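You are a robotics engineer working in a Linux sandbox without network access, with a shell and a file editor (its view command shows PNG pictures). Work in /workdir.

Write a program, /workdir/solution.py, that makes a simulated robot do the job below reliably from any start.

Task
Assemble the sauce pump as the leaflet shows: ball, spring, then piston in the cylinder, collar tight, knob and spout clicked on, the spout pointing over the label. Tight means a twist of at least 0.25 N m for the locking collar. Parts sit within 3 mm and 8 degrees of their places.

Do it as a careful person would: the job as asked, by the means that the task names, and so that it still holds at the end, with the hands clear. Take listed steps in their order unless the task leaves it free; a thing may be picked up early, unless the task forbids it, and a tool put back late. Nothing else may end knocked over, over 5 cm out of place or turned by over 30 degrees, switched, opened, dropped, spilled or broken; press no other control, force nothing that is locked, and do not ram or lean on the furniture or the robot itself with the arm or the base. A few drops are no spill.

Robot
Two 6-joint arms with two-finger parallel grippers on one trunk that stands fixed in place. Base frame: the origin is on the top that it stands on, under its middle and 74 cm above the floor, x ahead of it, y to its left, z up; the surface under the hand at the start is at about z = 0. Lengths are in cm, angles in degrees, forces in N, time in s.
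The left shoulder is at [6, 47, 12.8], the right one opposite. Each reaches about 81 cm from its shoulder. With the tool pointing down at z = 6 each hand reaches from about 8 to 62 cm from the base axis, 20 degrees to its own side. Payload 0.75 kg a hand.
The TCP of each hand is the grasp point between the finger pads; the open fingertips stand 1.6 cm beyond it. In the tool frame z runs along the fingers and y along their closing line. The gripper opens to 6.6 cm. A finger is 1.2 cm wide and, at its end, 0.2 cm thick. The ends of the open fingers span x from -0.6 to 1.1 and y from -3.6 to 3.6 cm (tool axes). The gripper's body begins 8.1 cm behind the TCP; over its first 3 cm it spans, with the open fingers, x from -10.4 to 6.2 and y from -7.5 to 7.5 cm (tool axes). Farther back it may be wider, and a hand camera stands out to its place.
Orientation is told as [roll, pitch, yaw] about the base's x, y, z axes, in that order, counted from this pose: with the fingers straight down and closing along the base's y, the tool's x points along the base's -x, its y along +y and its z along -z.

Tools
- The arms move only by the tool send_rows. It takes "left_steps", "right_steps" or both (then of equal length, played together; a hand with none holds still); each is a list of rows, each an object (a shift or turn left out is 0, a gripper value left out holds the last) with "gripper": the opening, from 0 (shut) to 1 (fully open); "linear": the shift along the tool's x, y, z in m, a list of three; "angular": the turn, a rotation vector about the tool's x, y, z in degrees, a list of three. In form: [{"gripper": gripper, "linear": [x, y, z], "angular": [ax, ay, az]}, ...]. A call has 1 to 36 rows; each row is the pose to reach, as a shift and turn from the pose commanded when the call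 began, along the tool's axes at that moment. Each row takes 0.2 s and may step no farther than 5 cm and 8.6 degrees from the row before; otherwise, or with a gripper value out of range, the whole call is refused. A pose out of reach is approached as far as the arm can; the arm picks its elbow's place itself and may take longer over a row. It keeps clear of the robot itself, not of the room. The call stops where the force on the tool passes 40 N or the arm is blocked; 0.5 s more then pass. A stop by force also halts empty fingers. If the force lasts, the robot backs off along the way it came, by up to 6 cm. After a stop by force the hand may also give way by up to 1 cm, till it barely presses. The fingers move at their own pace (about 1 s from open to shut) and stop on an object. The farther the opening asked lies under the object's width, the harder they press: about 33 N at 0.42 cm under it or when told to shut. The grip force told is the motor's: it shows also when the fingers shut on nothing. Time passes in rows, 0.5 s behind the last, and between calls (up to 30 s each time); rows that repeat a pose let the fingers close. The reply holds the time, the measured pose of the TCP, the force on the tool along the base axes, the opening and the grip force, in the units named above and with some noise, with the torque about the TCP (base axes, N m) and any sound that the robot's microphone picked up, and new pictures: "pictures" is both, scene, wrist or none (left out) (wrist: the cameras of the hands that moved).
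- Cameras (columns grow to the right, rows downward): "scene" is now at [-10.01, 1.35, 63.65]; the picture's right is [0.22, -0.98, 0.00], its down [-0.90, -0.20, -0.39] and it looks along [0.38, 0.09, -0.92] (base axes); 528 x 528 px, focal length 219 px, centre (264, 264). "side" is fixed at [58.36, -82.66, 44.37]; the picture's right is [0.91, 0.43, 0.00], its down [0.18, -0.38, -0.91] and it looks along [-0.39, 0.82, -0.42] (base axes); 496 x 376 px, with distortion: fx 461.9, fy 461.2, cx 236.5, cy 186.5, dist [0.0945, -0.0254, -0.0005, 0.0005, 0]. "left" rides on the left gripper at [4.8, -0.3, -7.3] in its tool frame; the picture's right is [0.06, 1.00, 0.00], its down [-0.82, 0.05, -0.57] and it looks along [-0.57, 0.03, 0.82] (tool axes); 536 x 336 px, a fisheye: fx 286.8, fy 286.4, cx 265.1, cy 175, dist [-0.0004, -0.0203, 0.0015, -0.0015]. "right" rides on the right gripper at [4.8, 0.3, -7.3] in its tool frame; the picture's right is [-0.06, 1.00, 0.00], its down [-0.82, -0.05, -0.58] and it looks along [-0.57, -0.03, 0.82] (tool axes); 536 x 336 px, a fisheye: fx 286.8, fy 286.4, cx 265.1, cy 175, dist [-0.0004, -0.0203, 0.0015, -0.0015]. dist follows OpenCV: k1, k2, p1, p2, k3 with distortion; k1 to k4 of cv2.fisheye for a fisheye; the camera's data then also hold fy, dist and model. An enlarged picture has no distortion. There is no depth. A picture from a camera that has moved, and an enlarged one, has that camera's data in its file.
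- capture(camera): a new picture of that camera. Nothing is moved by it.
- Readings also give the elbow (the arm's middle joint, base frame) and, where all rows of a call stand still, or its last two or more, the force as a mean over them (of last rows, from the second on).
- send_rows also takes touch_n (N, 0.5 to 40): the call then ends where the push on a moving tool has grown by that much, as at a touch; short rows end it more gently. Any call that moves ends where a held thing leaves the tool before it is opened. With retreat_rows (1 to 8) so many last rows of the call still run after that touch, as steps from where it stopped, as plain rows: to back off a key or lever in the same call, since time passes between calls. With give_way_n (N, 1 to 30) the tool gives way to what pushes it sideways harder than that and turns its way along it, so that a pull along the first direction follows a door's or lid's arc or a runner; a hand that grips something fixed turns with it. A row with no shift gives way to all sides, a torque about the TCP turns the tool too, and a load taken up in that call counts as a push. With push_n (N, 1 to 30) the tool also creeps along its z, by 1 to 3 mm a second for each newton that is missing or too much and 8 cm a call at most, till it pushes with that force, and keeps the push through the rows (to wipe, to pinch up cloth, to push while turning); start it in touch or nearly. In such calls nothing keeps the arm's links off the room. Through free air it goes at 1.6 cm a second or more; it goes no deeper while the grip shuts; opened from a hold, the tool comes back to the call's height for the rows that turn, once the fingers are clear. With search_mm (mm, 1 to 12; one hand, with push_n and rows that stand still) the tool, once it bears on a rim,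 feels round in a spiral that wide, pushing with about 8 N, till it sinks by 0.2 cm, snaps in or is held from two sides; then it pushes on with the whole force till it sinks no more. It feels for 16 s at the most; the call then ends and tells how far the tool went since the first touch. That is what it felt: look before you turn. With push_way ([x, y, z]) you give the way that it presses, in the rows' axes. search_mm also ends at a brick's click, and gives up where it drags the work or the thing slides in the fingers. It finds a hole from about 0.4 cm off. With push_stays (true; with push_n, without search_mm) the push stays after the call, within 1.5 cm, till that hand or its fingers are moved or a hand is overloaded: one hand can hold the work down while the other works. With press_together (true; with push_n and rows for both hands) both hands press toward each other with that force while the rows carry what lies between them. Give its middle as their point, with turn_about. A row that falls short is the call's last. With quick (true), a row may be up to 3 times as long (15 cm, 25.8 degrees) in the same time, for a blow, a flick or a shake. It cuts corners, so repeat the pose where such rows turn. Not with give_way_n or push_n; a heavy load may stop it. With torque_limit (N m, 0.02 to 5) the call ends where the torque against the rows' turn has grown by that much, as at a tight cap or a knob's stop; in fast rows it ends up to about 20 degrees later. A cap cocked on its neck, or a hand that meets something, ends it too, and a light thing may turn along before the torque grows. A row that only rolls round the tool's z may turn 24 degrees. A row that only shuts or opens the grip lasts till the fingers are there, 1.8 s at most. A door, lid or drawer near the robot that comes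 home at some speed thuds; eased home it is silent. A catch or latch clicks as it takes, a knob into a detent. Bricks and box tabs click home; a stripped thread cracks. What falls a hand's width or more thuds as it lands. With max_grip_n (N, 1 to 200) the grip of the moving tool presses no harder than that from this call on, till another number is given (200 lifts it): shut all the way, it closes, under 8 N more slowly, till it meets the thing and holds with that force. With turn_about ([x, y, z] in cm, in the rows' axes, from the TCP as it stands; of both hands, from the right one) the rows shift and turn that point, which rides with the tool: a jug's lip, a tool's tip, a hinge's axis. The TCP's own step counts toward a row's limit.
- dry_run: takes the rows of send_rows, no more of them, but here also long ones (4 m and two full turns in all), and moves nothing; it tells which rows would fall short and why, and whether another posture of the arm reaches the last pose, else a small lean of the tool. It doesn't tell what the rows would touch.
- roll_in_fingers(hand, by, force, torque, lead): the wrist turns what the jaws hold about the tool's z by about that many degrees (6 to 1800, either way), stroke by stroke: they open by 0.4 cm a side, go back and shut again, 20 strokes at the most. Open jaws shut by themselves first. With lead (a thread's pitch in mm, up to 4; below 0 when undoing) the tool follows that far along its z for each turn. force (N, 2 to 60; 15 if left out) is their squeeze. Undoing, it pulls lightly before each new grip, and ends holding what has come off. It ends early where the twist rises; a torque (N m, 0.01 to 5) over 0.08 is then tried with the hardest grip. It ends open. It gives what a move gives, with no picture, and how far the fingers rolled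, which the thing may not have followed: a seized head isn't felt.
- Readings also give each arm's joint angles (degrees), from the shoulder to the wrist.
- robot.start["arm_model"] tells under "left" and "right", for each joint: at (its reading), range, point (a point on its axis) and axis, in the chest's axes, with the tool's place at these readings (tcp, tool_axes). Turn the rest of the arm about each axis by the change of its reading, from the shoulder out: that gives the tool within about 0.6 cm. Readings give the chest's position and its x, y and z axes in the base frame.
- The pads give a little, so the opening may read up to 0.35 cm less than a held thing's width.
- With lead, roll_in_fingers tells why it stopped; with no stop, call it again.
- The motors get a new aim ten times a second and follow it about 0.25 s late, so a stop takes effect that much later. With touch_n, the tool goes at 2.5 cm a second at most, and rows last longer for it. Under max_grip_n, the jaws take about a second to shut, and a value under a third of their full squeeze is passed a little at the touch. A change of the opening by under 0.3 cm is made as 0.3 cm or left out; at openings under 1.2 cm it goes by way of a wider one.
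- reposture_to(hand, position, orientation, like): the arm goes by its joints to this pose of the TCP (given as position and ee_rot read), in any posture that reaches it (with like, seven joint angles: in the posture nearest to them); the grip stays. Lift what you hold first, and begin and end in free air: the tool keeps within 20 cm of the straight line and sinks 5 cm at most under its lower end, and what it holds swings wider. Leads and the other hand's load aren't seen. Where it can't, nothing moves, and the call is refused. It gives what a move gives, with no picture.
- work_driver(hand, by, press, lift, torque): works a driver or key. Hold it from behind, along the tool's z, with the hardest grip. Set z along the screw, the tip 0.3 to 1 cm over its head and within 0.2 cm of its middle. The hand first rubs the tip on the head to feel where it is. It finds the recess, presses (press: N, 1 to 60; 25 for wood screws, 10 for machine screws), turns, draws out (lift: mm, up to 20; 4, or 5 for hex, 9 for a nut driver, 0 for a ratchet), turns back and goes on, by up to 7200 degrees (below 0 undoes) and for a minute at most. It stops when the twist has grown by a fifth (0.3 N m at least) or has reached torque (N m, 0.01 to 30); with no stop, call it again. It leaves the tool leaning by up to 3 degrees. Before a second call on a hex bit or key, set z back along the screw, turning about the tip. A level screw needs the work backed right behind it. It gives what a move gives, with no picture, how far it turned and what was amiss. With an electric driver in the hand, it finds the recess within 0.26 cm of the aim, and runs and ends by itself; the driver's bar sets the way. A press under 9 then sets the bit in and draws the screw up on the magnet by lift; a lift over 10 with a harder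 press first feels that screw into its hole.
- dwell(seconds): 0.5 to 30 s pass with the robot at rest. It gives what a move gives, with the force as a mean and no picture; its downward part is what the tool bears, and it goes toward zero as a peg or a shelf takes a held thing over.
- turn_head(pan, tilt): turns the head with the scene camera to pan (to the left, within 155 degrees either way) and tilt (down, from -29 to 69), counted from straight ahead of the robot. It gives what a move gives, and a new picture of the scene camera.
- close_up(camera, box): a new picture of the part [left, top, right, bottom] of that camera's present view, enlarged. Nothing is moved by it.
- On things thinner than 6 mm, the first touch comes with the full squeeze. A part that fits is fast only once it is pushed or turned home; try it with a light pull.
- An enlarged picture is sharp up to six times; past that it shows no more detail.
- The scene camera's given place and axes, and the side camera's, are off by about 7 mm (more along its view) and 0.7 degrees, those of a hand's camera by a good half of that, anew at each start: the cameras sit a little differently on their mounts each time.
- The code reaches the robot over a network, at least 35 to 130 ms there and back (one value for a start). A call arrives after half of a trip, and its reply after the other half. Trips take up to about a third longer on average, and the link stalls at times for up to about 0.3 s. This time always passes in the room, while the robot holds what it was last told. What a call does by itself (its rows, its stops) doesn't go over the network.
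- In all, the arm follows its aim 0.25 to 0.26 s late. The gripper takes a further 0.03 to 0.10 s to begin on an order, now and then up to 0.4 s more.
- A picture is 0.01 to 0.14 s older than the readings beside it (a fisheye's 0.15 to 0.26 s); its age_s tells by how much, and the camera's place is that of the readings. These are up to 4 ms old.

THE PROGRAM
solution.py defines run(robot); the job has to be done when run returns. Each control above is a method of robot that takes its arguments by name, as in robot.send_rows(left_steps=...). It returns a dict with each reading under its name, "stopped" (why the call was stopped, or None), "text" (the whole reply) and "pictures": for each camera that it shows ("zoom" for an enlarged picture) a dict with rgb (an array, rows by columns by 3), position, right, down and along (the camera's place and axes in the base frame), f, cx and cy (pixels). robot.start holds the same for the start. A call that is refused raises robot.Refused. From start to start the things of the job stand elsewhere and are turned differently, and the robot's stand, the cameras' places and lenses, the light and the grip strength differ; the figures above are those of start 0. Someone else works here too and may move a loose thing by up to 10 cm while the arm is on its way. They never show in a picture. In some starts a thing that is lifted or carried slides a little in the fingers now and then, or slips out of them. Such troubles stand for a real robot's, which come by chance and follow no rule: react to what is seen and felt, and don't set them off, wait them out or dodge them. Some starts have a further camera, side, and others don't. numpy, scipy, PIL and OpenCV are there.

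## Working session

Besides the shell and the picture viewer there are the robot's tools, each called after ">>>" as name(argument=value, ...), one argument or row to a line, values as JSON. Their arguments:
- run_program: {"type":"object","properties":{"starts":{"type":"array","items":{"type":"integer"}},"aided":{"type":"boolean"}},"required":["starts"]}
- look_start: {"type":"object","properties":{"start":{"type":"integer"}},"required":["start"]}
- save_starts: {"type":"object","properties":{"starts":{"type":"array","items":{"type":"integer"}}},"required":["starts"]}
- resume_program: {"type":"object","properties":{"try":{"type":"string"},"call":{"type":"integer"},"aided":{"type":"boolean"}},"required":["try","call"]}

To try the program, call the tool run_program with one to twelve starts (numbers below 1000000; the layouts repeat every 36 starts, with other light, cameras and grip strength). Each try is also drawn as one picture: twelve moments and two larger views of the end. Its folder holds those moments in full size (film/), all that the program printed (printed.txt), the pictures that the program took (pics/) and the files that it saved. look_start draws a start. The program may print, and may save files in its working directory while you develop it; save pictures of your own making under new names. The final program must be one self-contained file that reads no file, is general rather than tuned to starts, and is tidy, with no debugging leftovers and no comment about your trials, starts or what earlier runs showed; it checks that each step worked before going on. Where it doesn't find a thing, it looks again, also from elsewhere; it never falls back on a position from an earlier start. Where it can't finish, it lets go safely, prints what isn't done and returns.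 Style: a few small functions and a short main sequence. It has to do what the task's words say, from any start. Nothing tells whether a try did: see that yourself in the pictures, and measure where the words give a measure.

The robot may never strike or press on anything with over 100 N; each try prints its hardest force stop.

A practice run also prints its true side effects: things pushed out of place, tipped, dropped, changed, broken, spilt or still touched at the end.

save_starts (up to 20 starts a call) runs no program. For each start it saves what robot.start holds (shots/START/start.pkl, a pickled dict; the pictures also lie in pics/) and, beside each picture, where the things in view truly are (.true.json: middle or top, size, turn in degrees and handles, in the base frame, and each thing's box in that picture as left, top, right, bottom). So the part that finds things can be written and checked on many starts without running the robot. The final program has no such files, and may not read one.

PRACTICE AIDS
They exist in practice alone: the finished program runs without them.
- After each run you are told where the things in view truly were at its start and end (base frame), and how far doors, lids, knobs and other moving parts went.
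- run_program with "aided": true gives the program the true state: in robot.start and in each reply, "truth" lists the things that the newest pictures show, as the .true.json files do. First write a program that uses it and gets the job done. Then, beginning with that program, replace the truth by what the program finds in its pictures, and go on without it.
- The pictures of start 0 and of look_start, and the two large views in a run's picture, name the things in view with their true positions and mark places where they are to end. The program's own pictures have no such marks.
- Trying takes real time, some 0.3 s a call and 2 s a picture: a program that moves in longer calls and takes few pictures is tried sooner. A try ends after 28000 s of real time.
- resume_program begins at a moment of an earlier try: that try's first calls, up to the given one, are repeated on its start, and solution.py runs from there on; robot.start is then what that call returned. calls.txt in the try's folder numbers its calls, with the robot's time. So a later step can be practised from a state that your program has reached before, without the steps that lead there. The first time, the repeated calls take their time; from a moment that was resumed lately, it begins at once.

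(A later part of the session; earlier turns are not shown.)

```bash
cd /workdir; cat src/30_arm.py src/40_look.py
```

```text
# ---------------------------------------------------------------- the arms


class Trouble(Exception):
    """A step did not go as planned."""


def camera_pose(picture):
    u, _, vt = np.linalg.svd(np.column_stack([picture["right"], picture["down"], picture["along"]]))
    return frame(picture["position"], u @ vt)


def balls(xs, ys, zs, radius):
    return np.array([(*p, radius) for p in itertools.product(xs, ys, zs)])


BULK = np.vstack([balls((-1.5, 1.5), np.linspace(-6, 6, 7), [-9.6], 1.7), balls([4.8], [0], (-7.6, -9.5), 1.6),
                  balls((-8.2, -5.2), (-1.2, 1.2), (-10.4, -13.5), 2.4), balls([0], [0], (-12, -16, -20), 4)])


def carried(T, P):
    """The points P as carried by each of the poses T."""
    return P[:, :3] @ T[:, :3, :3].transpose(0, 2, 1) + T[:, None, :3, 3]


def hand_balls(opening):
    """Balls (x, y, z, radius) that fill out the hand, in the tool's frame."""
    one = np.vstack([balls(np.linspace(a + r, b - r, n), [opening / 2 + r], [z], r) for z, a, b, r, n in (
        (1.5, -0.3, 0.7, 0.1, 3), (0.8, -0.6, 1.1, 0.25, 3), (0, -0.9, 1.4, 0.45, 3), (-1.2, -1.4, 2, 0.75, 3),
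        (-2.8, -2, 2.6, 1.15, 3), (-4.6, -2.6, 2.6, 1.3, 3), (-6.6, -2.8, 2.8, 1.6, 2))])
    return np.vstack([one, one * [1, -1, 1, 1], BULK])


class Arm:
    """One arm.  Joints: waist, upper arm from the vertical, elbow, and the wrist's roll, pitch and roll.

    The true hand lies off the read one.  `error` holds what the pictures have taught about that: the joints'
    offsets, their sag under gravity, a shift of the shoulder, and offsets that only hold near the present posture.
    """
    SLACK = np.array([0.3, 0.65, 0.75, 0.25, 0.45, 0.3])
    LOCAL = np.array([0.15, 0.25, 0.3, 0.6, 0.6, 0.5])

    def __init__(self, robot, name):
        self.robot, self.name, self.side = robot, name, 1 if name == "left" else -1
        model = robot.start["arm_model"][name]
        corners = np.array([model["point"][i] for i in (1, 3, 5)] + [model["tcp"]])
        self.shoulder, self.links = corners[0] + robot.start["chest position"], np.linalg.norm(np.diff(corners, axis=0), axis=1)
        self.limits = np.array([sorted((-75 * self.side, 70 * self.side)), (-70, 79), (14, 158), (-125, 125), (18, 123), (-171, 171)])
        self.error, self.cover = np.zeros(19), np.diag(np.r_[1, 1, 1, 2.5, 2.5, 2.5, 0.7, 0.7, 0.7, 0.7, 1.3, 1.3, 0.6, self.LOCAL] ** 2)
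        self.hand, self.load, self.lag, self.q = Body("hand", [], np.eye(4), step=0.15), None, np.zeros(6), None
        self.held_width, self.opening, self.ready = 0.0, 0.0, False
        self.note(robot.start)
        self.lens = robot.start["pictures"][name]
        self.mount, self.lens_shift = inv(self.read) @ camera_pose(self.lens), np.zeros(3)

    # Kinematics, for one pose or for many.

    def chain(self, q):
        """The poses of the elbow, the wrist and the tool."""
        q = np.moveaxis(q, -1, 0)
        elbow = frame(self.shoulder) @ about(2, q[0]) @ about(1, q[1]) @ frame(self.links[0] * UP)
        wrist = elbow @ about(1, q[2]) @ frame(self.links[1] * UP)
        return elbow, wrist, wrist @ about(2, q[3]) @ about(1, q[4]) @ about(2, q[5]) @ frame(self.links[2] * UP)

    def joints(self, T):
        a, b, c = self.links
        x, y, z = np.moveaxis(T[..., :3, 3] - c * T[..., :3, 2] - self.shoulder, -1, 0)
        d = np.sqrt(x * x + y * y + z * z)
        waist, lift, bend = np.degrees([np.arctan2(y, x), np.arccos(z / d) - np.arccos(np.clip((d * d + a * a - b * b) / (2 * a * d), -1, 1)),
                                        np.arccos(np.clip((d * d - a * a - b * b) / (2 * a * b), -1, 1))])
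        R = about(1, -lift - bend) @ about(2, -waist) @ T
        wrist = np.degrees([np.arctan2(R[..., 1, 2], R[..., 0, 2]), np.arccos(np.clip(R[..., 2, 2], -1, 1)), np.arctan2(R[..., 2, 1], -R[..., 2, 0])])
        return np.stack([waist, lift, bend, *wrist], -1)

    @staticmethod
    def weights(q):
        """How hard gravity pulls at each joint, in units of its own."""
        lift, fore, roll, pitch = np.radians([q[..., 1], q[..., 1] + q[..., 2], q[..., 3], q[..., 4]])
        return np.stack([0 * lift, np.sin(lift) + 0.6 * np.sin(fore), np.sin(fore), -np.sin(fore) * np.sin(roll) * np.sin(pitch),
                         np.sin(fore) * np.cos(roll) * np.cos(pitch) + np.cos(fore) * np.sin(pitch), 0 * lift], -1)

    def offsets(self, q, error):
        return error[:6] + error[13:] + self.weights(q) * np.r_[0, error[6:10], 0]

    def true(self, q, error=None):
        """Where the hand truly is at these readings."""
        error = self.error if error is None else error
        return frame(error[10:13]) @ self.chain(q + self.offsets(q, error))[2]

    def aim(self, T):
        """The readings at which the hand truly is at T."""
        q = self.joints(frame(-self.error[10:13]) @ T)
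        return q - self.offsets(q - self.offsets(q, self.error), self.error)

    def strain(self, T):
        """How near T takes the joints to their limits; infinite where it is out of reach."""
        q = self.aim(T)
        room = np.minimum(q - self.limits[:, 0], self.limits[:, 1] - q)
        return np.where(room.min(-1) > 0, np.sum(3 * np.exp(-np.abs(room) / [2, 5, 10, 25, 6, 25]), -1), np.inf)

    def room(self, T, things, opening=None, loaded=False, floor=0.0):
        """The least gap between the arm, with the hand at each of the poses T, and the table or the things."""
        filling = hand_balls(self.width if opening is None else opening)
        if loaded and self.load:
            P = apply(self.load.local, self.load.hull())
            filling = np.vstack([filling, np.c_[P, np.zeros(len(P))]])
        elbow, wrist = (link[:, None, :3, 3] for link in self.chain(self.joints(T))[:2])
        P = np.concatenate([carried(T, filling), elbow + np.linspace(0, 0.85, 6)[:, None] * (wrist - elbow)], 1).reshape(-1, 3)
        gap = np.min([P[:, 2] - floor] + [body.gap(P) for body in things if body is not self.load], 0)
        return (gap.reshape(len(T), -1) - np.r_[filling[:, 3], np.full(6, 4)]).min(1)

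    def bulk(self):
        """The arm as something that stands in the way."""
        joints = apply(inv(self.hand.T), [self.shoulder] + [T[:3, 3] for T in self.chain(self.q)[:2]])
        return Body("arm", [*fingers(self.width), PALM, Tube(joints, 4.5)], self.hand.T)

    # Learning from pictures.

    def slopes(self):
        T = self.true(self.q)
        return np.column_stack([offset(T, self.true(self.q, self.error + 0.01 * e)) / 0.01 for e in np.eye(len(self.error))])

    def doubt(self):
        J = self.slopes()
        return J @ self.cover @ J.T + spread(0.003, 0.003)

    def learn(self, cover):
        """Takes over the hand's fitted pose, which is known to within `cover`."""
        before = self.doubt()
        gain = self.cover @ self.slopes().T @ np.linalg.inv(before)
        self.cover = self.cover - gain @ (before - cover) @ gain.T
        for _ in range(3):
            self.error = self.error + gain @ offset(self.true(self.q), self.hand.T)
        self.hand.T = self.true(self.q)

    def wide(self):
        """The camera's whole field, to foresee what a picture would show."""
        return View(self.lens, self.hand, frame(self.lens_shift) @ self.mount)

    def view(self, P):
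        """A new picture of the hand's camera that takes in the points P, enlarged as far as they allow."""
        wide = self.wide()
        uv = np.clip(wide.project(P), 0, wide.size)
        half = max(np.ptp(uv, axis=0).max() / 2 + 5, 45)
        if 2 * half > 0.9 * wide.size.min():
            picture = self.robot.capture(camera=self.name)["pictures"][self.name]
        else:
            middle = np.clip((uv.min(0) + uv.max(0)) / 2, half, wide.size - half)
            picture = self.robot.close_up(camera=self.name, box=[int(v) for v in (*middle - half, *middle + half)])["pictures"]["zoom"]
        camera, R = camera_pose(picture), self.read[:3, :3]
        self.place(frame(camera[:3, 3] - R @ self.mount[:3, 3], R))
        return View(picture, self.hand, frame(self.lens_shift) @ inv(self.read) @ camera)

    # Moving.

    def place(self, read):
        q = self.joints(read)
        if self.q is not None:
            moved = np.abs(q - self.q)
            keep = np.r_[np.ones(13), np.exp(-(moved + 0.4 * moved[:5].max()) / 40)]
            self.error = keep * self.error
            self.cover = self.cover * np.outer(keep, keep) + np.diag(np.r_[np.zeros(13), self.LOCAL ** 2] * (1 - keep ** 2))
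        self.read, self.q = read, q
        self.hand.T = self.true(q)

    def note(self, reply):
        R = Rotation.from_euler("xyz", reply[self.name + "_ee_rot"], degrees=True).as_matrix() @ TOOL_DOWN
        self.reply, self.width, self.borne = reply, reply[self.name + "_width"], reply[self.name + "_ft_force"][2]
        self.hand.solids = fingers(self.width)
        self.place(frame(reply[self.name + "_position"], R))
        return reply

    def rows(self, rows, **options):
        try:
            return self.note(self.robot.send_rows(**{self.name + "_steps": rows}, **options))
        except self.robot.Refused as refusal:
            raise Trouble(f"the {self.name} arm refused to move: {refusal}") from None

    def send(self, path):
        """Sends the joints along `path`.  Friction holds each of them till its command leads it by half its slack."""
        lag, steps = self.lag, [np.eye(4)]
        for before, q in zip([self.q, *path], path):
            half = (self.SLACK + np.abs(self.weights(q)) * [0, 1.3, 0, 0, 0, 0]) / 2
            lag = np.where(np.abs(q - before) > 0.08, np.sign(q - before) * half, lag)
            steps += list(between(steps[-1], inv(self.read) @ self.chain(q + lag - self.lag)[2], 4.8, 8.4))
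        reply = self.rows([{"linear": (T[:3, 3] / 100).tolist(), "angular": turn_of(T[:3, :3]).tolist()} for T in steps[1:]])
        self.lag = np.clip(lag + 0.55 * (path[-1] - self.q), -half, half)
        return reply

    def follow(self, path):
        while len(path):
            stopped = self.send(path[:14])["stopped"]
            if stopped:
                raise Trouble(f"the {self.name} arm was stopped: {stopped}")
            path = path[14:]

    def line(self, T):
        """The joints' path for a straight move of the hand."""
        path = self.aim(between(self.hand.T, T, 1.5, 4))
        if np.any(path < self.limits[:, 0] - 3) or np.any(path > self.limits[:, 1] + 3):
            raise Trouble(f"the {self.name} arm does not reach that far")
        return path

    def move(self, T, within=0.4, tries=3, tip=(0, 0, 0)):
        """Moves straight to T, and corrects till the point `tip` of the hand is that near its place."""
        for _ in range(tries):
            miss = apply(T, tip) - apply(self.hand.T, tip)
            if np.linalg.norm(miss * [1, 1, 0.5]) < within and np.linalg.norm(offset(self.hand.T, T)[3:]) < max(1.5, 3 * within):
                return
            self.follow(self.line(T))

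    def swing(self, *corners):
        """The joints' path through the corners, in steps that one row may take."""
        path = []
        for a, b in zip(corners, corners[1:]):
            count = int(np.abs(b - a) @ [1.9, 1.9, 1.5, 0.9, 0.9, 0.7] / 6.5) + 1
            path += [a + (b - a) * (k + 1) / count for k in range(count) if np.any(a != b)]

    def travel(self, T, things, within):
        """Goes to T by the joints, lifting the arm on the way as far as the things call for."""
        goal, lift = self.aim(T), np.array([0, -9.0, 0, 0, 0, 0])
        for up, down in sorted(itertools.product(range(6), repeat=2), key=lambda pair: sum(pair) + 0.5 * max(pair)):
            path = self.swing(self.q, self.q + up * lift, goal + down * lift, goal)
            poses = self.true(np.vstack([self.q, path]))
            room, places = self.room(poses, things, loaded=True), poses[:, :3, 3]
            need = np.minimum(*[room[end] + 0.3 * np.linalg.norm(places - places[end], axis=1) for end in (0, -1)])
            if np.all(room > np.minimum(need, 3) - 0.3) and path[:, 1].min() > self.limits[1, 0]:
                self.follow(path)
                return self.move(T, within)
        raise Trouble(f"the {self.name} arm finds no free way")

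    def grip(self, opening, force=200):
        self.rows([{"gripper": float(np.clip(opening / 6.6, 0, 1))}], max_grip_n=force)
        return self.width

    def press(self, force, count=8, **options):
        """Pushes straight down, with some newtons more than `force`."""
        return self.rows([{"linear": [0, 0, 0]}] * count, push_n=force, push_way=(-self.hand.T[2, :3]).tolist(), **options)

    def roll(self, by, step, **options):
        """Rolls the hand about its own axis."""
        return self.rows([{"angular": [0, 0, a]} for a in np.linspace(0, by, int(abs(by) / step) + 2)[1:]], **options)

# ---------------------------------------------------------------- looking with the hands

SIGHT = unit([-0.34, 0, 0.94])
FOUND = 0.35


def drum(radius, height):
    return Lathe([(0, 0), (radius, 0), (radius, height), (0, height)])


class Bench:
    """The robot, and what it knows of the things before it."""

    def __init__(self, robot):
        self.robot, self.arms, self.things, self.head = robot, [Arm(robot, name) for name in ("left", "right")], {}, None
        self.fixtures = [Body("post", [drum(6, 3), Tube([(0, 0, 0), (-12, 0, 45)], 3.5)], np.eye(4))]
        plate = Block([turn(z=a) @ [10.8, y, z] for a in range(0, 360, 90) for y in (-4.5, 4.5) for z in (0, 1.2)])
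        self.fixtures += [Body("foot", [plate, drum(7.5, 15), box((-20, 0), (-6, 6), (0, 10))], frame(arm.shoulder * [1, 1, 0])) for arm in self.arms]
        self.failures, self.rng = 0, np.random.default_rng(0)

    def __getitem__(self, name):
        if name not in self.things:
            raise Trouble(f"the {name} is not to be found")
        return self.things[name]

    def whim(self, count):
        """Costs by chance, so that a step that has failed is tried in another way."""
        return self.rng.uniform(0, 3 * self.failures, count)

    def partner(self, arm):
        return self.arms[arm is self.arms[0]]

    def around(self, *but):
        """All that stands in the way."""
        loads = [arm.load for arm in self.arms]
        return [body for body in (*self.things.values(), *self.fixtures) if body not in but and body not in loads]

    def pump(self):
        """The stand, and the parts that have been put into it."""
        return [body for body in self.things.values() if lineage(body)[-1].name == "stand"]

    def near(self, arm, bodies):
        """What may hide the bodies from the arm's camera."""
        P = np.vstack([body.corners() for body in bodies])
        return [arm.hand] + [body for body in (*self.things.values(), self.partner(arm).hand) if body.gap(P).min() < 10]

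    def park(self, arm):
        rest = np.array([25.0 * arm.side, -10, 95, 0, 95, arm.q[5]])
        if np.abs(arm.q - rest).max() > 5:
            arm.travel(arm.true(np.r_[rest[:5], np.clip(rest[5], -90, 90)]), self.around() + [self.partner(arm).bulk()], 3)

    def rest(self):
        for arm in self.arms:
            self.park(arm)

    def travel(self, arm, T, within=0.8):
        other = self.partner(arm)
        if other.side * other.q[0] < 15 and not other.load:
            self.park(other)
        arm.travel(T, self.around() + [other.bulk()] + [other.load] * bool(other.load), within)


def lineage(body):
    return [] if body is None else [body] + lineage(body.parent)


def look(bench, arm, *groups, margin=1.0):
    """Fits the hand and the groups of bodies to a new picture.  Nothing changes unless each group's first body is found."""
    bodies = [body for group in groups for body in group]
    others, wide = bench.near(arm, bodies), arm.wide()
    P = np.vstack([wide.trace(group[0], others)[0] for group in groups])
    if not len(P):
        return None
    view = arm.view(np.vstack([P + margin * way for way in AXES]))
    arm.hand.spread = arm.doubt()
    before = [(node, node.local) for node in free_nodes([view], bodies)]
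    for group in groups:
        slide(view, group, others)
    cover = fit([view], bodies, others)
    if all(group[0].match > FOUND and group[0].seen > 12 for group in groups):
        arm.learn(cover[:6, :6])
        return view
    for node, local in before:
        node.local = local
    return None


def look_at_fingers(arm):
    """Finds how the camera sits on the hand."""
    lens = Body("lens", [], np.eye(4), spread(0.3, 0.02))
    hand = Body("hand", arm.hand.solids, np.eye(4), step=0.15)
    view = View(arm.lens, lens, arm.mount)
    slide(view, [hand])
    fit([view], [hand], reach=0.3)
    if hand.match > FOUND:
        arm.lens_shift = lens.p


def postures(azimuths, tilts, leans=(0,)):
    """Turns of a hand that points down: about the vertical, about its closing line, and sideways."""
    a, t, s = np.array(list(itertools.product(azimuths, tilts, leans)), float).T
    return about(2, a) @ frame(R=TOOL_DOWN) @ about(1, t) @ about(0, s)


def slanted(*slants, azimuths=range(0, 360, 30)):
    """Directions at these angles from the vertical."""
    return np.array([turn(z=a) @ turn(y=s) @ UP for s in slants for a in (azimuths if s else (0,))])


def cheapest(cost, extra, bound=np.inf):
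    """The index with the least `cost + extra(indices)` under `bound`, and that sum; `extra` is only asked where it matters."""
    order, best = np.argsort(cost), (None, bound)
    for k in range(0, len(order), 40):
        some = order[k:k + 40]
        if not cost[some[0]] < best[1]:
            break
        total = cost[some] + extra(some)
        best = min(best, (some[total.argmin()], total.min()), key=lambda pair: pair[1])
    return best


def viewpoint(bench, arm, target, sides, distance):
    """The cost of seeing the point `target` with the hand's camera from one of the sides, and the hand's pose for it."""
    sides = np.array([side for side in sides if len(in_sight(target[None] + 9 * side, target + distance * side, bench.around()))]).reshape(-1, 3)
    turns = postures(range(0, 360, 15), range(-70, 41, 10), (-30, -15, 0, 15, 30))
    askew = 1 + turns[:, :3, :3] @ SIGHT @ sides.T
    i, j = np.nonzero(askew < 0.05)
    T = turns[i] @ frame(-arm.mount[:3, 3])
    T[:, :3, 3] += target + distance * sides[j]
    cost = arm.strain(T) + 60 * askew[i, j] + np.abs(arm.aim(T) - arm.q) @ [2, 2, 2, 1, 1, 1] / 100
    k, cost = cheapest(cost, lambda some: np.where(arm.room(T[some], bench.around(), loaded=True) > 3, 0, np.inf))
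    return cost, None if k is None else T[k]


def approach(bench, arms, target, sides, distance=25):
    """Takes the camera of one of the arms to where it sees the point `target`.  Returns that arm, or None."""
    (_, T), arm = min([(viewpoint(bench, arm, target, sides, distance), arm) for arm in arms], key=lambda pair: pair[0][0])
    if T is not None:
        bench.travel(arm, T)
        return arm
    return None


def lookout(bench, arm, T, hosts, ring):
    """A pose near T from which the camera, looking past the held part, best tells where the points `ring` of the hosts are."""
    shifts = np.array(list(itertools.product(*2 * [(-12, -8, -4.5, -2, 0, 2, 4.5, 8, 12)], (0, 3, 7))), float)
    poses = np.array([frame(shift) @ T for shift in shifts])
    fine = np.isfinite(arm.strain(poses)) & (arm.room(poses, bench.around(), loaded=True) > 1.2)
    cost = np.where(fine, 0.006 * np.linalg.norm(shifts, axis=1), np.inf)
    here, others, wide = arm.hand.T, bench.near(arm, hosts) + [arm.load], arm.wide()
    arm.hand.spread = spread(0.4, 1.0)
    free = free_nodes([wide], hosts)

    def doubt(k):
        arm.hand.T = poses[k]
        information = np.linalg.inv(arm.hand.spread)
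        for host in hosts:
            uv, _, scale, J, _ = motion(wide, host, others, free, 0.5)
            J = (J[:, :6] / scale)[wide.within(uv, 12)]
            information = information + J.T @ J / 0.25 ** 2
        moves = np.array([np.r_[way, np.radians(np.cross(p - arm.hand.p, way))] for p in ring for way in np.diag([1, 1, 0.4])])
        return np.sqrt(np.sum(moves @ np.linalg.inv(information) * moves) / len(ring))

    k = cheapest(cost, lambda some: np.array([doubt(k) if fine[k] else 0 for k in some]))[0]
    arm.hand.T = here
    return T if k is None else poses[k]


def get_bearings(bench, arm):
    """Teaches the arm where it truly is, by looks at the large things."""
    marks = [bench[name] for name in ("lid", "jar", "stand", "rack") if name in bench.things]
    count = 0
    for mark in sorted(marks, key=lambda mark: np.linalg.norm(mark.p - arm.shoulder)):
        if count < 3 and approach(bench, [arm], mark.middle, slanted(0, 20, 40 if count == 0 else 0)):
            count += bool(look(bench, arm, [mark], margin=3))
    if not count:
        raise Trouble(f"the {arm.name} hand's camera recognises nothing")


def find_label(bench):
    """Turns the stand's frame so that its label lies toward -y."""
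    stand, matches = bench["stand"], {}
    for yaw in (0, 180):
        label = Body("label", MODELS["label"], frame(R=turn(z=yaw)), spread(0.05, 0.5), stand, 0.15)
        sides = slanted(40, 55, azimuths=yaw_of(label.T) - 90 + np.arange(-45, 46, 15))
        arm = approach(bench, bench.arms, label.middle, sides, 26)
        view = arm and look(bench, arm, [stand], margin=2)
        if view:
            fit([view], [label], bench.near(arm, [label]), 0.3)
            matches[yaw] = label.match if label.seen > 60 else 0.42
            if label.match > 0.6 and label.seen > 60:
                break
    if all(abs(match - 0.42) < 0.05 for match in matches.values()):
        raise Trouble("the label is not to be seen")
    if matches.get(180, 0.42) > matches.get(0, 0.42):
        stand.T = stand.T @ about(2, 180)
```

```bash
cd /workdir; cat src/60_steps.py
```

```text
# ---------------------------------------------------------------- handling things

BORNE = 11


def held(arm):
    """The held part, as a group to look at."""
    lever = np.eye(6)
    lever[:3, 3:] = np.radians(np.cross(np.eye(3), arm.load.p - apply(arm.hand.T, (0.2, 0, 1))).T)
    arm.load.spread = lever @ spread([0.2, 0.08, 0.2], [1, 4, 1.5], arm.hand.T[:3, :3]) @ lever.T
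    return [arm.load]


def attach(body, parent):
    T, body.parent = body.T, parent
    body.T = T


def close_on(bench, arm, part, grip, force):
    """Brings the fingers round the part, steering by the hand's camera, and shuts them."""
    G, width, arm.opening = grip
    arm.grip(arm.opening)
    bench.travel(arm, part.T @ G @ back(6))
    group = lineage(part) + [body for body in bench.around(part) if body.name == "rack" and body.gap(part.middle[None])[0] < 4]
    if part.parent is None:
        part.spread = part.spread + spread([0.6, 0.6, 0], 0)
    for distance in (2.8, 1.6):
        if not look(bench, arm, group, margin=distance - 0.7):
            if part.parent is None and part.name != "stand":
                del bench.things[part.name]
            raise Trouble(f"the {part.name} is not where it was")
        arm.move(part.T @ G @ back(distance), 0.15, 2)
    for distance in (0.8, 0.3, 0, 0):
        if arm.borne < BORNE or distance == 0.8:
            arm.move(part.T @ G @ back(distance), 0.08, 1)
    arm.held_width = arm.grip(0, force)
    if abs(arm.held_width - width + 0.1) > min(0.4, 0.55 * width):
        raise Trouble(f"the fingers missed the {part.name}")


def take(bench, arm, part, grip):
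    close_on(bench, arm, part, grip, FORCES.get(part.name, 200))
    attach(part, arm.hand)
    part.local[1, 3] -= apply(part.local, grip[0][:3, 3])[1]
    arm.load, arm.ready = part, False


def let_go(arm):
    """Opens the fingers and draws them back."""
    was = arm.width
    if arm.grip(max(arm.opening, was)) < min(arm.opening - 0.3, was + 0.8):
        arm.grip(was)
        arm.move(raised(arm.hand.T, 1.5), tries=1)
        arm.grip(arm.opening)
    if arm.load and arm.load.parent is arm.hand:
        attach(arm.load, None)
        arm.load.spread = ON_TABLE
    arm.load = None
    arm.move(next((T for d in (5, 3, 1.5) if np.isfinite(arm.strain(T := arm.hand.T @ back(d)))), arm.hand.T), tries=1)


def lift(bench, arm):
    """Lifts the hand, and what it holds, clear of everything."""
    poses = np.array([raised(arm.hand.T, dz) for dz in range(3, 16)])
    poses = poses[np.isfinite(arm.strain(poses))]
    if len(poses):
        arm.move(poses[np.argmax(arm.room(poses, bench.around(), loaded=True) > 1.2)], tries=1)


def lower(arm, T, guided=0.0):
    """Lowers the hand to T, or till something bears it, and returns how far it stays above.

    Within the height `guided` above T the hand is not steered sideways any more.
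    """
    lost, left = 0.0, arm.hand.p[2] - T[2, 3]
    while left > 0.12 and lost < 1.25:
        step = np.clip(left, 0.2, 0.35)
        arm.follow(arm.line(raised(T, left - step) if left > guided else raised(arm.hand.T, -step)))
        was, left = left, arm.hand.p[2] - T[2, 3]
        lost = max(0.85 * lost + step - (was - left), 0) if arm.borne < BORNE else np.inf
    return left


def set_down(bench, arm, T):
    """Puts the held part on the table, in the pose T."""
    part = arm.load
    bench.travel(arm, raised(T @ inv(part.local), 3))
    look(bench, arm, held(arm))
    arm.move(raised(T @ inv(part.local), 1.2), 0.3)
    lower(arm, raised(T @ inv(part.local), -1.2))
    arm.press(1, 3)
    let_go(arm)
    part.T = frame(part.p * [1, 1, 0] + T[2, 3] * UP, T[:3, :3])


def hand_over(bench, giver, G):
    """Passes the held part to the other hand, which takes it by the grip G."""
    part, taker = giver.load, bench.partner(giver)
    bench.travel(giver, plan_meeting(bench, giver, G))
    if not look(bench, giver, held(giver)):
        raise Trouble(f"the {part.name} is not to be seen in the fingers")
    giver.hand.spread = giver.doubt() + spread(0.3, 0.5)
    take(bench, taker, part, (G, *GRIPS[part.name][0][1:]))
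    let_go(giver)
    bench.park(giver)
    return taker


def pick(bench, part, choice):
    """Picks the part up as chosen; sets it down again or passes it on if that is its route.  Returns the arm that then has it."""
    _, arm, grip, route, sequel = choice
    if arm is None:
        raise Trouble(f"no hand gets at the {part.name}")
    take(bench, arm, part, grip)
    lift(bench, arm)
    if route == "table":
        return set_down(bench, arm, sequel)
    return hand_over(bench, arm, sequel) if route == "hand" else arm


def fetch(bench, name):
    """Gets the part into a hand that can bring it to its seat, and returns that arm."""
    arm = next((arm for arm in bench.arms if arm.load), None)
    for _ in range(4):
        if arm is None:
            part = examine(bench, name)
            arm = pick(bench, part, plan(bench, part))
    if arm is None:
        raise Trouble(f"no grip suits the {name}")
    arm.ready = True
    return arm


def recover(bench):
    """After a failed step: frees the hands, but for a part that is ready for its seat, and looks over the table anew."""
    for arm in sorted(bench.arms, key=lambda arm: bool(arm.load)):
        if arm.load and arm.grip(0, FORCES.get(arm.load.name, 200)) < 0.5 * arm.held_width and arm.load.name != "stand":
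            del bench.things[arm.load.name]
            arm.load = None
        if not arm.load or arm.load.name == "stand":
            let_go(arm)
        lift(bench, arm)
    survey(bench)
    for arm in bench.arms:
        if arm.load and not arm.ready:
            poses, dues = free_places(bench, arm.load, [])
            cost, goal = placings(bench, arm, arm.load, (inv(arm.load.local)[None], arm.width, arm.opening), poses, 2, dues)
            if np.isfinite(cost[0]):
                set_down(bench, arm, poses[goal[0]])


# ---------------------------------------------------------------- the steps of the job

# part: how far it may lie off its seat sideways, upward and by tilt, and how much play it has there sideways, by tilt and by turn
FITS = {
    "jar": ((0.4, 0.3, 2.5), (0.05, 0.1, 0.5)), "lid": ((0.5, 0.25, 2.5), (0.15, 0.1, 1.5)), "cylinder": ((0.4, 0.4, 5), (0.06, 0.3, 0.1)),
    "piston": ((0.4, 0.6, 8), (0.05, 1.5, 0.1)), "collar": ((0.5, 0.45, 6), (0.1, 0.5, 0.1)), "knob": ((0.5, 0.45, 8), (0.05, 1, 0.1)),
    "spout": ((0.4, 0.45, 8), (0.05, 1, 2)),
}


def insert(bench, arm):
    """Lowers the held part into its seat, as far as the height at which it is let go."""
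    part = arm.load
    host, _, entry, low, _ = SEATS[part.name]
    guide = bench["piston" if part.name == "collar" else host]
    cost, (k,) = placings(bench, arm, part, (inv(part.local)[None], arm.width, arm.width), raised(seats(bench, part.name), low), entry - low)
    if not np.isfinite(cost[0]):
        arm.ready = False
        raise Trouble(f"the {part.name} sits badly in the fingers")

    def goal(height):
        seat = seats(bench, part.name)[k]
        if part.name == "collar":
            seat[:2, 3] = apply(guide.T, 7.8 * UP)[:2]
        return raised(seat, height) @ inv(part.local)

    ring = apply(goal(entry) @ part.local, (hull := part.hull())[hull[:, 2] < hull[:, 2].min() + 1])
    bench.travel(arm, lookout(bench, arm, goal(entry + 2.5), lineage(guide)[:2], ring))
    if not look(bench, arm, lineage(guide), held(arm)):
        raise Trouble(f"the {part.name} or the {guide.name} is not to be seen")
    arm.move(raised(goal(entry + 2.5), max(arm.hand.p[2] - goal(entry + 2.5)[2, 3], 0) / 2), 0.3)
    arm.move(goal(entry + 2.0), 0.2)
    lower(arm, goal(entry + 1.0))
    look(bench, arm, held(arm) + lineage(guide))
    while arm.room(goal(low)[None], bench.around())[0] < 0 and low < entry - 0.3:
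        low += 0.1
    arm.move(goal(entry + 0.6), 0.08, 3, part.local[:3, 3])
    for searches in range(3, -1, -1):
        if lower(arm, goal(low), entry - low - 0.5) < 0.4:
            return
        if not searches or part.name in ("jar", "lid", "ball", "spring"):
            raise Trouble(f"the {part.name} does not go in")
        arm.press(3, 3, search_mm=4)


def click(arm):
    """Pushes the held part home, harder and harder till it is heard to snap."""
    for force in (4, 10, 16, 20, 24, 28):
        if "snap" in str(arm.press(force).get("heard")):
            break
    arm.press(1)


def inspect(bench, arm, part, height):
    """Looks at the part in its seat, and makes sure that it sits there at that height."""
    (sideways, upward, tilt), (play, wobble, twist) = FITS[part.name]
    place = np.add(SEATS[part.name][1], height * UP)
    part.spread = spread([0.2, 0.2, 0.4], [3, 3, 3 if part.name in ROUND else 5])
    for sides in (slanted(35, 45), slanted(15, 55, azimuths=range(15, 360, 60))):
        if approach(bench, [arm], part.middle, sides, 24) and look(bench, arm, lineage(part), margin=1.5):
            miss, slant, yaw = part.local[:3, 3] - place, angle(part.local[:3, 2], UP), yaw_of(part.local)
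            if np.hypot(*miss[:2]) < sideways and abs(miss[2]) < upward and slant < tilt and (part.name != "spout" or abs(yaw) < 6):
                part.local, part.spread = frame(place + miss * [0.7, 0.7, 0], turn(z=yaw)), spread([play, play, 0.02], [wobble, wobble, twist])
                return True
    if part.match > FOUND:
        raise Trouble(f"the {part.name} does not sit right")
    return False


def look_into(bench, arm, part):
    """Looks down the cylinder's bore.  Its bottom is black, but for the ball in the middle and the spring round it."""
    cylinder = bench["cylinder"]
    rings = [MODELS["cylinder"][0].ring(r, z, 36)[0] for r, z in ((0.3, 1.9) if part.name == "ball" else (1, 2.4), (1.11, 8.5))]
    for _ in range(3 * bool(approach(bench, [arm], apply(cylinder.T, 10.8 * UP), UP[None], 14))):
        view = look(bench, arm, lineage(cylinder), margin=0.3)
        if view and np.hypot(*apply(inv(cylinder.T), view.eye)[:2]) < 0.6:
            bottom, wall = (np.median(view.colours(view.project(apply(cylinder.T, P))).mean(1)) for P in rings)
            if bottom > 0.7 * wall:
                return True
        arm.move(frame((apply(cylinder.T, 24.8 * UP) - arm.wide().eye) * [1, 1, 0]) @ arm.hand.T, 0.1, 2)
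    return False


def put_in(bench, name):
    """Takes one part to its seat, and checks that it is there."""
    arm = fetch(bench, name)
    part, (host, place, *_) = arm.load, SEATS[name]
    insert(bench, arm)
    if name in ("knob", "spout"):
        click(arm)
    let_go(arm)
    attach(part, bench[host])
    height = 0.8 * (name == "collar")
    part.local = frame(place + height * UP, turn(z=yaw_of(part.local)))
    if not (inspect(bench, arm, part, height) if name in FITS else look_into(bench, arm, part)):
        del bench.things[name]
        survey(bench)
        if name in bench.things and bench[name].score > SURE:
            raise Trouble(f"the {name} has fallen on the table")
        bench.things[name] = part
        print(f"The {name} was let go in its seat and is nowhere on the table, but cannot be seen there.")


def stroke_room(bench, arm, collar):
    """The cost of turning the collar with this arm, the hand's pose where a stroke begins, and how far it may go."""
    T, angles = frame(apply(collar.T, 2.0 * UP), TOOL_DOWN), np.arange(-100, 101, 10)
    poses = T @ about(2, angles - arm.aim(T)[5])
    free = np.isfinite(arm.strain(poses @ back(6))) & (arm.room(poses, bench.around(collar), 6.2) > 0.5)
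    first, count = max(((k, np.argmin(np.r_[free[k:], False])) for k in range(len(angles))), key=lambda run: run[1])
    return arm.strain(poses[12]) + 300 / max(10 * count - 30, 1e-3), poses[first], min(10 * count - 10, 175)


def twist(arm):
    """Turns on in small steps till the collar resists enough, and returns the greatest twist that it bore."""
    twists = [0.0]
    while len(twists) < 20 and twists[-1] < 0.5 and arm.width > arm.held_width - 0.3:
        twists.append(arm.roll(1.9, 2)[arm.name + "_ft_torque"][2])
    return max(twists)


def tighten(bench):
    """Runs the collar down with a light grip, which slips before anything comes to harm, and then draws it tight."""
    collar = bench["collar"]
    (cost, T, stroke), arm = min([(stroke_room(bench, arm, collar), arm) for arm in bench.arms], key=lambda pair: pair[0][0])
    if cost > 100:
        raise Trouble("there is no room to turn the collar")
    close_on(bench, arm, collar, (inv(collar.T) @ T, 5.0, 6.6), 15)
    home, seated, tight = arm.q, False, False
    for _ in range(int(2600 / stroke)):
        tight = seated and twist(arm) > 0.42
        if tight:
            break
        seated = not seated and bool(arm.roll(stroke, 10, torque_limit=0.3)["stopped"])
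        arm.grip(6.6)
        arm.roll(home[5] - arm.q[5], 20)
        arm.move(arm.true(home), 0.1, 2)
        arm.held_width = arm.grip(0, 200 if seated else 15)
    let_go(arm)
    collar.local = frame(SEATS["collar"][1])
    if not tight or not inspect(bench, arm, collar, 0):
        raise Trouble("the collar is not tight")


def drag_grips(stand, shift):
    """Pinches of the stand's wall on the line through its middle: the one for pulling and the one for pushing it."""
    way = stand.T[:3, :3].T @ shift
    way = way[:2] / np.max(np.abs(way[:2]) / np.add(CORE, 1.9))
    point = np.where(np.abs(way) > np.add(CORE, 1.89), way, np.clip(way, 0.4 - np.array(CORE), np.array(CORE) - 0.4))
    return [wall_grips(*sign * point, 7.5) for sign in (1, -1)]


def bring_near(bench):
    """Slides the stand to where the arms reach it well, unless it stands there already."""
    for _ in range(5):
        stand, (shift, blockers) = bench["stand"], plan_shift(bench)
        lane = Body("lane", [Block(np.vstack([stand.corners(), stand.corners() + shift]))], np.eye(4))
        if blockers:
            pick(bench, blockers[0], best_grip(bench, blockers[0], to_table(bench, blockers[0], avoid=[lane])))
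            continue
        if not shift.any():
            return
        goal = (frame(shift) @ stand.T)[None]
        _, arm, grip, *_ = best_grip(bench, stand, [(arm, way, due + placings(bench, arm, stand, way, goal, 2)[0], "slide", way[0])
                                                    for arm in bench.arms for way, due in zip(drag_grips(stand, shift), (0, 4))])
        if arm is None:
            return
        take(bench, arm, stand, grip)
        arm.move(frame(shift) @ arm.hand.T, 1, 2)
        let_go(arm)
        stand.T, stand.spread = frame(stand.p * [1, 1, 0], turn(z=yaw_of(stand.T))), spread([1, 1, 0.04], [0.2, 0.2, 6])
        found = approach(bench, [arm], stand.middle, slanted(0, 20), 28) and look(bench, arm, [stand], margin=4)
        stand.spread = ON_TABLE
        if not found:
            raise Trouble("the stand is not where it was slid to")


def get_ready(bench):
    survey(bench)
    examine(bench, "stand")
    for arm in bench.arms:
        look_at_fingers(arm)
        get_bearings(bench, arm)
    find_label(bench)


def persist(bench, step, *args):
    """Does one step, and tries again where it goes wrong.  Returns whether it is done."""
    for bench.failures in range(6):
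        try:
            if bench.failures:
                recover(bench)
            step(bench, *args)
            return True
        except Trouble as trouble:
            print(f"Trouble: {trouble}.")
    return False


def give_up(bench):
    """Puts down what the hands hold, and takes them out of the way."""
    for arm in bench.arms:
        arm.ready = False
    persist(bench, recover)


def run(robot):
    bench = Bench(robot)
    steps = [("finding the things", get_ready), ("bringing the stand within reach", bring_near)]
    for name in SEATS:
        steps += [(f"fitting the {name}", put_in, name)] + [("tightening the collar", tighten)] * (name == "collar")
    while steps and persist(bench, *steps[0][1:]):
        steps.pop(0)
    if steps:
        give_up(bench)
    persist(bench, Bench.rest)
    print("Not done: " + ", ".join(step[0] for step in steps) + "." if steps else "The pump is assembled.")
```

```bash
cd /workdir; cat src/35_find.py src/45_survey.py
```

```text
# ---------------------------------------------------------------- finding things anywhere on the table

TABLE = np.array([[-5.0, -62.0], [68.0, 62.0]])
ON_TABLE = spread([0.25, 0.25, 0.04], [0.2, 0.2, 1.5])
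LARGE = ("leaflet", "rack", "jar", "lid", "stand")
ROUND = ("knob", "collar", "cylinder", "spring", "piston", "ball")
SMALL = (*ROUND, "spout")
SURE, LIKELY = 0.33, 0.15

# thing: its colour, and the tilts at which it may rest
LOOKS = {
    "leaflet": ("white", (0,)), "rack": ("blue", (0,)), "jar": ("dark", (0,)), "lid": ("pale", (0,)), "stand": ("pale", (0,)),
    "knob": ("red", (0, 180, 53)), "collar": ("dark", (0, 180, 90)), "cylinder": ("pale", (0, 88)), "piston": ("pale", (0, 95)),
    "spring": ("pale", (0, 90)), "ball": ("pale", (0,)), "spout": ("pale", (-97, 97)),
}


def thing(name, T=np.eye(4), doubt=ON_TABLE):
    return Body(name, MODELS[name], T, doubt, step=0.25 if name in LARGE else 0.15)


def resting(hull, R):
    """The pose in which a thing, turned by R, rests on the table with its middle over the origin."""
    P = hull @ R.T
    return frame(-(P.min(0) + P.max(0) * [1, 1, 0]) / [2, 2, 1], R)


def table_grid(step):
    return np.array([(x, y, 0) for x in np.arange(*TABLE[:, 0], step) for y in np.arange(*TABLE[:, 1], step)])


def sample(image, uv):
    cells = np.rint(uv).astype(int)
    return image[np.clip(cells[..., 1], 0, image.shape[0] - 1), np.clip(cells[..., 0], 0, image.shape[1] - 1)]


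class Finder:
    """Seeks things in one view, by their colour against the green mat and by their edges."""

    def __init__(self, view, known):
        self.view, self.known, self.maps = view, [], {}
        log = np.log(cv2.GaussianBlur(view.rgb.astype(np.float32), (0, 0), 1.2) + 8)
        uv = view.project(table_grid(2))
        mat = sample(log, uv[view.within(uv)])
        log -= np.median(mat[np.argsort(mat @ [0.5, -1, 0.5])[:len(mat) // 2 + 1]], 0)
        light, warm = log.mean(2), log[..., 0] - log[..., 2]
        red, blue = np.clip((warm - 0.45) / 0.2, 0, 1), np.clip((-warm - 0.3) / 0.2, 0, 1)
        grey = np.clip((log @ np.float32([0.5, -1, 0.5]) - 0.04) / 0.05, 0, 1) * (1 - red) * (1 - blue)
        pale, dark = grey * np.clip(light / 0.2 + 2, 0, 1), grey * np.clip(-light / 0.15, 0, 1)
        green = cv2.erode((grey + red + blue < 0.1).astype(np.uint8), np.ones((11, 11), np.uint8))
        outlines = [c for c in cv2.findContours(green, cv2.RETR_EXTERNAL, cv2.CHAIN_APPROX_SIMPLE)[0] if cv2.contourArea(c) > 0.01 * green.size]
        on_mat = cv2.fillConvexPoly(0 * green, cv2.convexHull(np.vstack(outlines)), 1) if outlines else green
        self.paints = {"white": pale, "red": red * on_mat, "blue": blue * on_mat, "dark": dark * on_mat, "pale": pale * on_mat}
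        for body in known:
            self.explain(body)

    def explain(self, body):
        """Takes a known body's colour out of the search."""
        self.known.append(body)
        mask = np.zeros(self.view.size[::-1], np.uint8)
        for solid in body.solids:
            for P in np.array_split(solid.skin(), 12 if isinstance(solid, Tube) else 1):
                uv = self.view.project(apply(body.T, P))
                cv2.fillConvexPoly(mask, cv2.convexHull(np.clip(uv, -5000, 5000).astype(np.int32)), 1)
        mask = cv2.dilate(mask, np.ones(2 * [21 if body.name == "leaflet" else 7], np.uint8)) > 0
        for paint in ("dark",) if body.name in ("jar", "foot", "arm", "hand") else ("blue",) if body.name == "rack" else ("pale", "dark", "red"):
            self.paints[paint][mask] *= 0.3
        if body.name == "rack":
            self.explain(Body("screws", MODELS["screws"], body.T))

    def pixels(self, p):
        """Pixels per cm of a shift along x and y at the point p."""
        return (self.view.project(p + np.eye(3)[:2]) - self.view.project(p)).T

    def guesses(self, body, turns, cell, height):
        """The body's likeliest poses with one of the turns, best first."""
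        view, paint = self.view, self.paints[LOOKS[body.name][0]]
        hull, inner = body.hull(), np.vstack([solid.inside() for solid in body.solids])
        sites = table_grid(14 * cell)
        sites = sites[view.within(view.project(sites), -20)]
        if not len(sites):
            return []
        shrink = max(1, round(cell * np.linalg.norm(self.pixels(sites.mean(0)), axis=0).max()))
        if shrink not in self.maps:
            self.maps[shrink] = edge_maps(view, shrink)
        paint = cv2.resize(paint, self.maps[shrink][0].shape[::-1], interpolation=cv2.INTER_AREA)
        near = cv2.dilate(paint, np.ones((17, 17), np.uint8))
        poses = np.array([raised(resting(hull, R), height) for R in turns])
        colour = np.array([sample(near, view.project(sites[:, None] + apply(T, inner)) / shrink).mean(1) for T in poses])
        found = []
        for k in np.argsort(-colour.ravel())[:min(np.sum(colour > 0.6 * colour.max()), 400 + 2 * len(turns))]:
            body.T = frame(sites[k % len(sites)]) @ poses[k // len(sites)]
            _, uv, normal = view.trace(body, step=max(2 * cell, 0.3))
            if len(uv) > 6:
                scores = shift_scores(self.maps[shrink], shrink, uv, normal, 10)
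                scores *= shift_scores([paint] * 8, shrink, view.project(apply(body.T, inner)), inner[:, :2], 10)
                shift = np.linalg.solve(self.pixels(body.middle), shrink * (np.array(np.unravel_index(scores.argmax(), scores.shape))[::-1] - 10))
                found.append((scores.max(), frame([*shift, 0]) @ body.T))
        best = []
        for _, T in sorted(found, key=lambda pair: -pair[0]):
            if len(best) < 8 + len(turns) // 100 and all(np.abs(apply(T, hull) - apply(other, hull)).max() > 3 * cell for other in best):
                best.append(T)
        return best

    def rate(self, name, T, doubt, reach=0.6):
        """The thing, fitted from the pose T on, with a `score` for how well it then suits the picture."""
        body = thing(name, T, doubt)
        others = [other for other in self.known if other.gap(body.middle[None])[0] < 25]
        if all(other.gap(apply(T, body.hull())).min() > -1.5 for other in others):
            fit([self.view], [body], others, reach)
            inner = apply(body.T, np.vstack([solid.inside() for solid in body.solids]))
            uv = self.view.project(inner[in_sight(inner, self.view.eye, others)])
            colour = sample(self.paints[LOOKS[name][0]], uv[self.view.within(uv)])
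            body.score = body.match * colour.sum() / max(len(colour), 0.7 * len(inner))
        return body

    def find(self, name, tilt, height=0):
        """The thing, as it best suits the picture when it rests at that tilt; a tilt of None stands for any pose."""
        body = thing(name)
        cell = max(np.linalg.norm(np.ptp(body.corners(), axis=0)) / 40, 0.17)
        yaws = range(-150, -29, 6) if name == "leaflet" else (0,) if name in ROUND and tilt in (0, 180) else range(0, 360, 6)
        if tilt is None:
            turns, cell, doubt = Rotation.random(600 if name in ROUND else 3000, random_state=0).as_matrix(), 1.5 * cell, spread(0.5, 10)
        else:
            turns, doubt = [turn(z=yaw) @ turn(y=tilt) for yaw in yaws], spread([3 * cell, 3 * cell, 0.04], [0.3, 0.3, 3])
        rated = [self.rate(name, T, doubt, max(2 * cell, 0.6)) for T in self.guesses(body, turns, cell, height)]
        return max([body, *rated], key=lambda candidate: candidate.score)

# ---------------------------------------------------------------- surveying the table


def overview(bench):
    """The head camera's view of the table, put together from enlarged parts, and the robot's own parts in it."""
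    bench.rest()
    if bench.head is None:
        picture = bench.robot.turn_head(pan=0, tilt=60)["pictures"]["scene"]
        bench.head, bench.tile = Body("head", [], camera_pose(picture)), len(picture["rgb"]) // 4
    tiles = [[bench.robot.close_up(camera="scene", box=[bench.tile * k for k in (c, r, c + 1, r + 1)])["pictures"]["zoom"]
              for c in range(4)] for r in (1, 2)]
    picture = dict(tiles[0][0], rgb=np.vstack([np.hstack([tile["rgb"] for tile in row]) for row in tiles]))
    return Finder(View(picture, bench.head, np.eye(4)), bench.fixtures + [arm.bulk() for arm in bench.arms])


def locate(bench, finder, name, thorough):
    """The thing as the finder sees it: where it was last, else anywhere."""
    known = bench.things.get(name)
    last = known.T if known else bench["rack"].T @ frame(DIMPLE) if name == "ball" and "rack" in bench.things else None
    best = thing(name) if last is None else finder.rate(name, last, spread([0.4, 0.4, 0.04], [0.3, 0.3, 2]))
    if best.score > 0.8 * SURE:
        return best
    for tilt in (*LOOKS[name][1], None) if thorough and name in SMALL else LOOKS[name][1]:
        if best.score < SURE + 0.15 * (name == "spout"):
            found = finder.find(name, tilt, known.p[2] if known and known.parent else 0)
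            best = found if found.score > best.score * (1.2 if tilt is None else 1) else best
    return best


def settle(bench, found):
    """Takes over where a thing was found.  A part of the pump takes the whole pump along."""
    known = bench.things.setdefault(found.name, found)
    if known in bench.pump():
        shift = offset(known.T, found.T)
        yaw = wrap(yaw_of(found.T) - yaw_of(known.T), 360 if known.name == "lid" else 180)
        if np.hypot(*shift[:2]) > 1 or abs(yaw) > 4:
            bench["stand"].T = nudged(bench["stand"].T, [*shift[:2], 0, 0, 0, yaw])
    else:
        known.T, known.spread, known.score = found.T, ON_TABLE if found.spread[3, 3] < 1 else found.spread, found.score


def survey(bench):
    """Finds the pump and all loose things with the head camera.  What is not seen is taken to be where it was."""
    first, finder = bench.head is None, overview(bench)
    built = [body.name for body in bench.pump()]
    top = next((name for name in ("lid", "jar") if name in built), "stand")
    wanted = {top, *LOOKS.keys() - built} - {arm.load.name for arm in bench.arms if arm.load}
    for names, least in ((LARGE, SURE), (LARGE, LIKELY), (ROUND, SURE), (SMALL[::-1], LIKELY)):
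        if first and names is ROUND and bench.things:
            finder = level_head(bench, finder)
        for name in filter(wanted.__contains__, names):
            found = locate(bench, finder, name, least == LIKELY)
            if found.score > least:
                wanted.remove(name)
                settle(bench, found)
                for body in bench.pump() if name == top else [bench[name]]:
                    finder.explain(body)


def level_head(bench, finder):
    """Corrects the head camera's pose, so that the things found so far stand flat on the table."""
    things, bench.head.spread = list(bench.things.values()), spread(0.9, 0.7)
    for body in things:
        body.spread = spread([1, 1, 0.04], [0.2, 0.2, 2])
    fit([finder.view], things)
    for body in things:
        body.spread = ON_TABLE
    bench.head.spread = None
    return Finder(finder.view, finder.known)


def seek(bench, name):
    """Looks for a thing with the hands' cameras: behind what hides the table from the head, then all over it."""
    behind = [body.p * [1, 1, 0] + 10 * unit((body.p - bench.head.p) * [1, 1, 0]) for body in bench.around() if body.name in ("stand", "jar")]
    for site in behind + [np.array([x, y, 0.0]) for y in (-40, -15, 15, 40) for x in (18, 45)]:
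        arm = approach(bench, [arm for arm in bench.arms if not arm.load], site, slanted(0, 15, 30), 30)
        if arm:
            view = arm.view(site + 20 * AXES)
            found = locate(bench, Finder(view, [*bench.around(), arm.hand]), name, False)
            if found.score > SURE:
                return settle(bench, found)
    raise Trouble(f"the {name} is not to be found")


def examine(bench, name):
    """The thing.  If it is missing it is sought, and if it does not lie flat it is looked at closely."""
    if name not in bench.things:
        survey(bench)
    if name not in bench.things:
        seek(bench, name)
    part = bench[name]
    if part.parent is None and part.spread[3, 3] > 1:
        arm = approach(bench, bench.arms, part.middle, slanted(0, 15), 24)
        found = arm and locate(bench, Finder(arm.view(part.middle + 9 * AXES), [*bench.around(part), arm.hand]), name, True)
        if found and found.score > LIKELY:
            settle(bench, found)
        for slant in (35, 0) if arm else ():
            part.spread = spread([0.5, 0.5, 1], 8)
            if approach(bench, [arm], part.middle, slanted(slant), 18):
                look(bench, arm, [part], margin=2.5)
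        part.spread = spread(0.3, 3)
    return part
```

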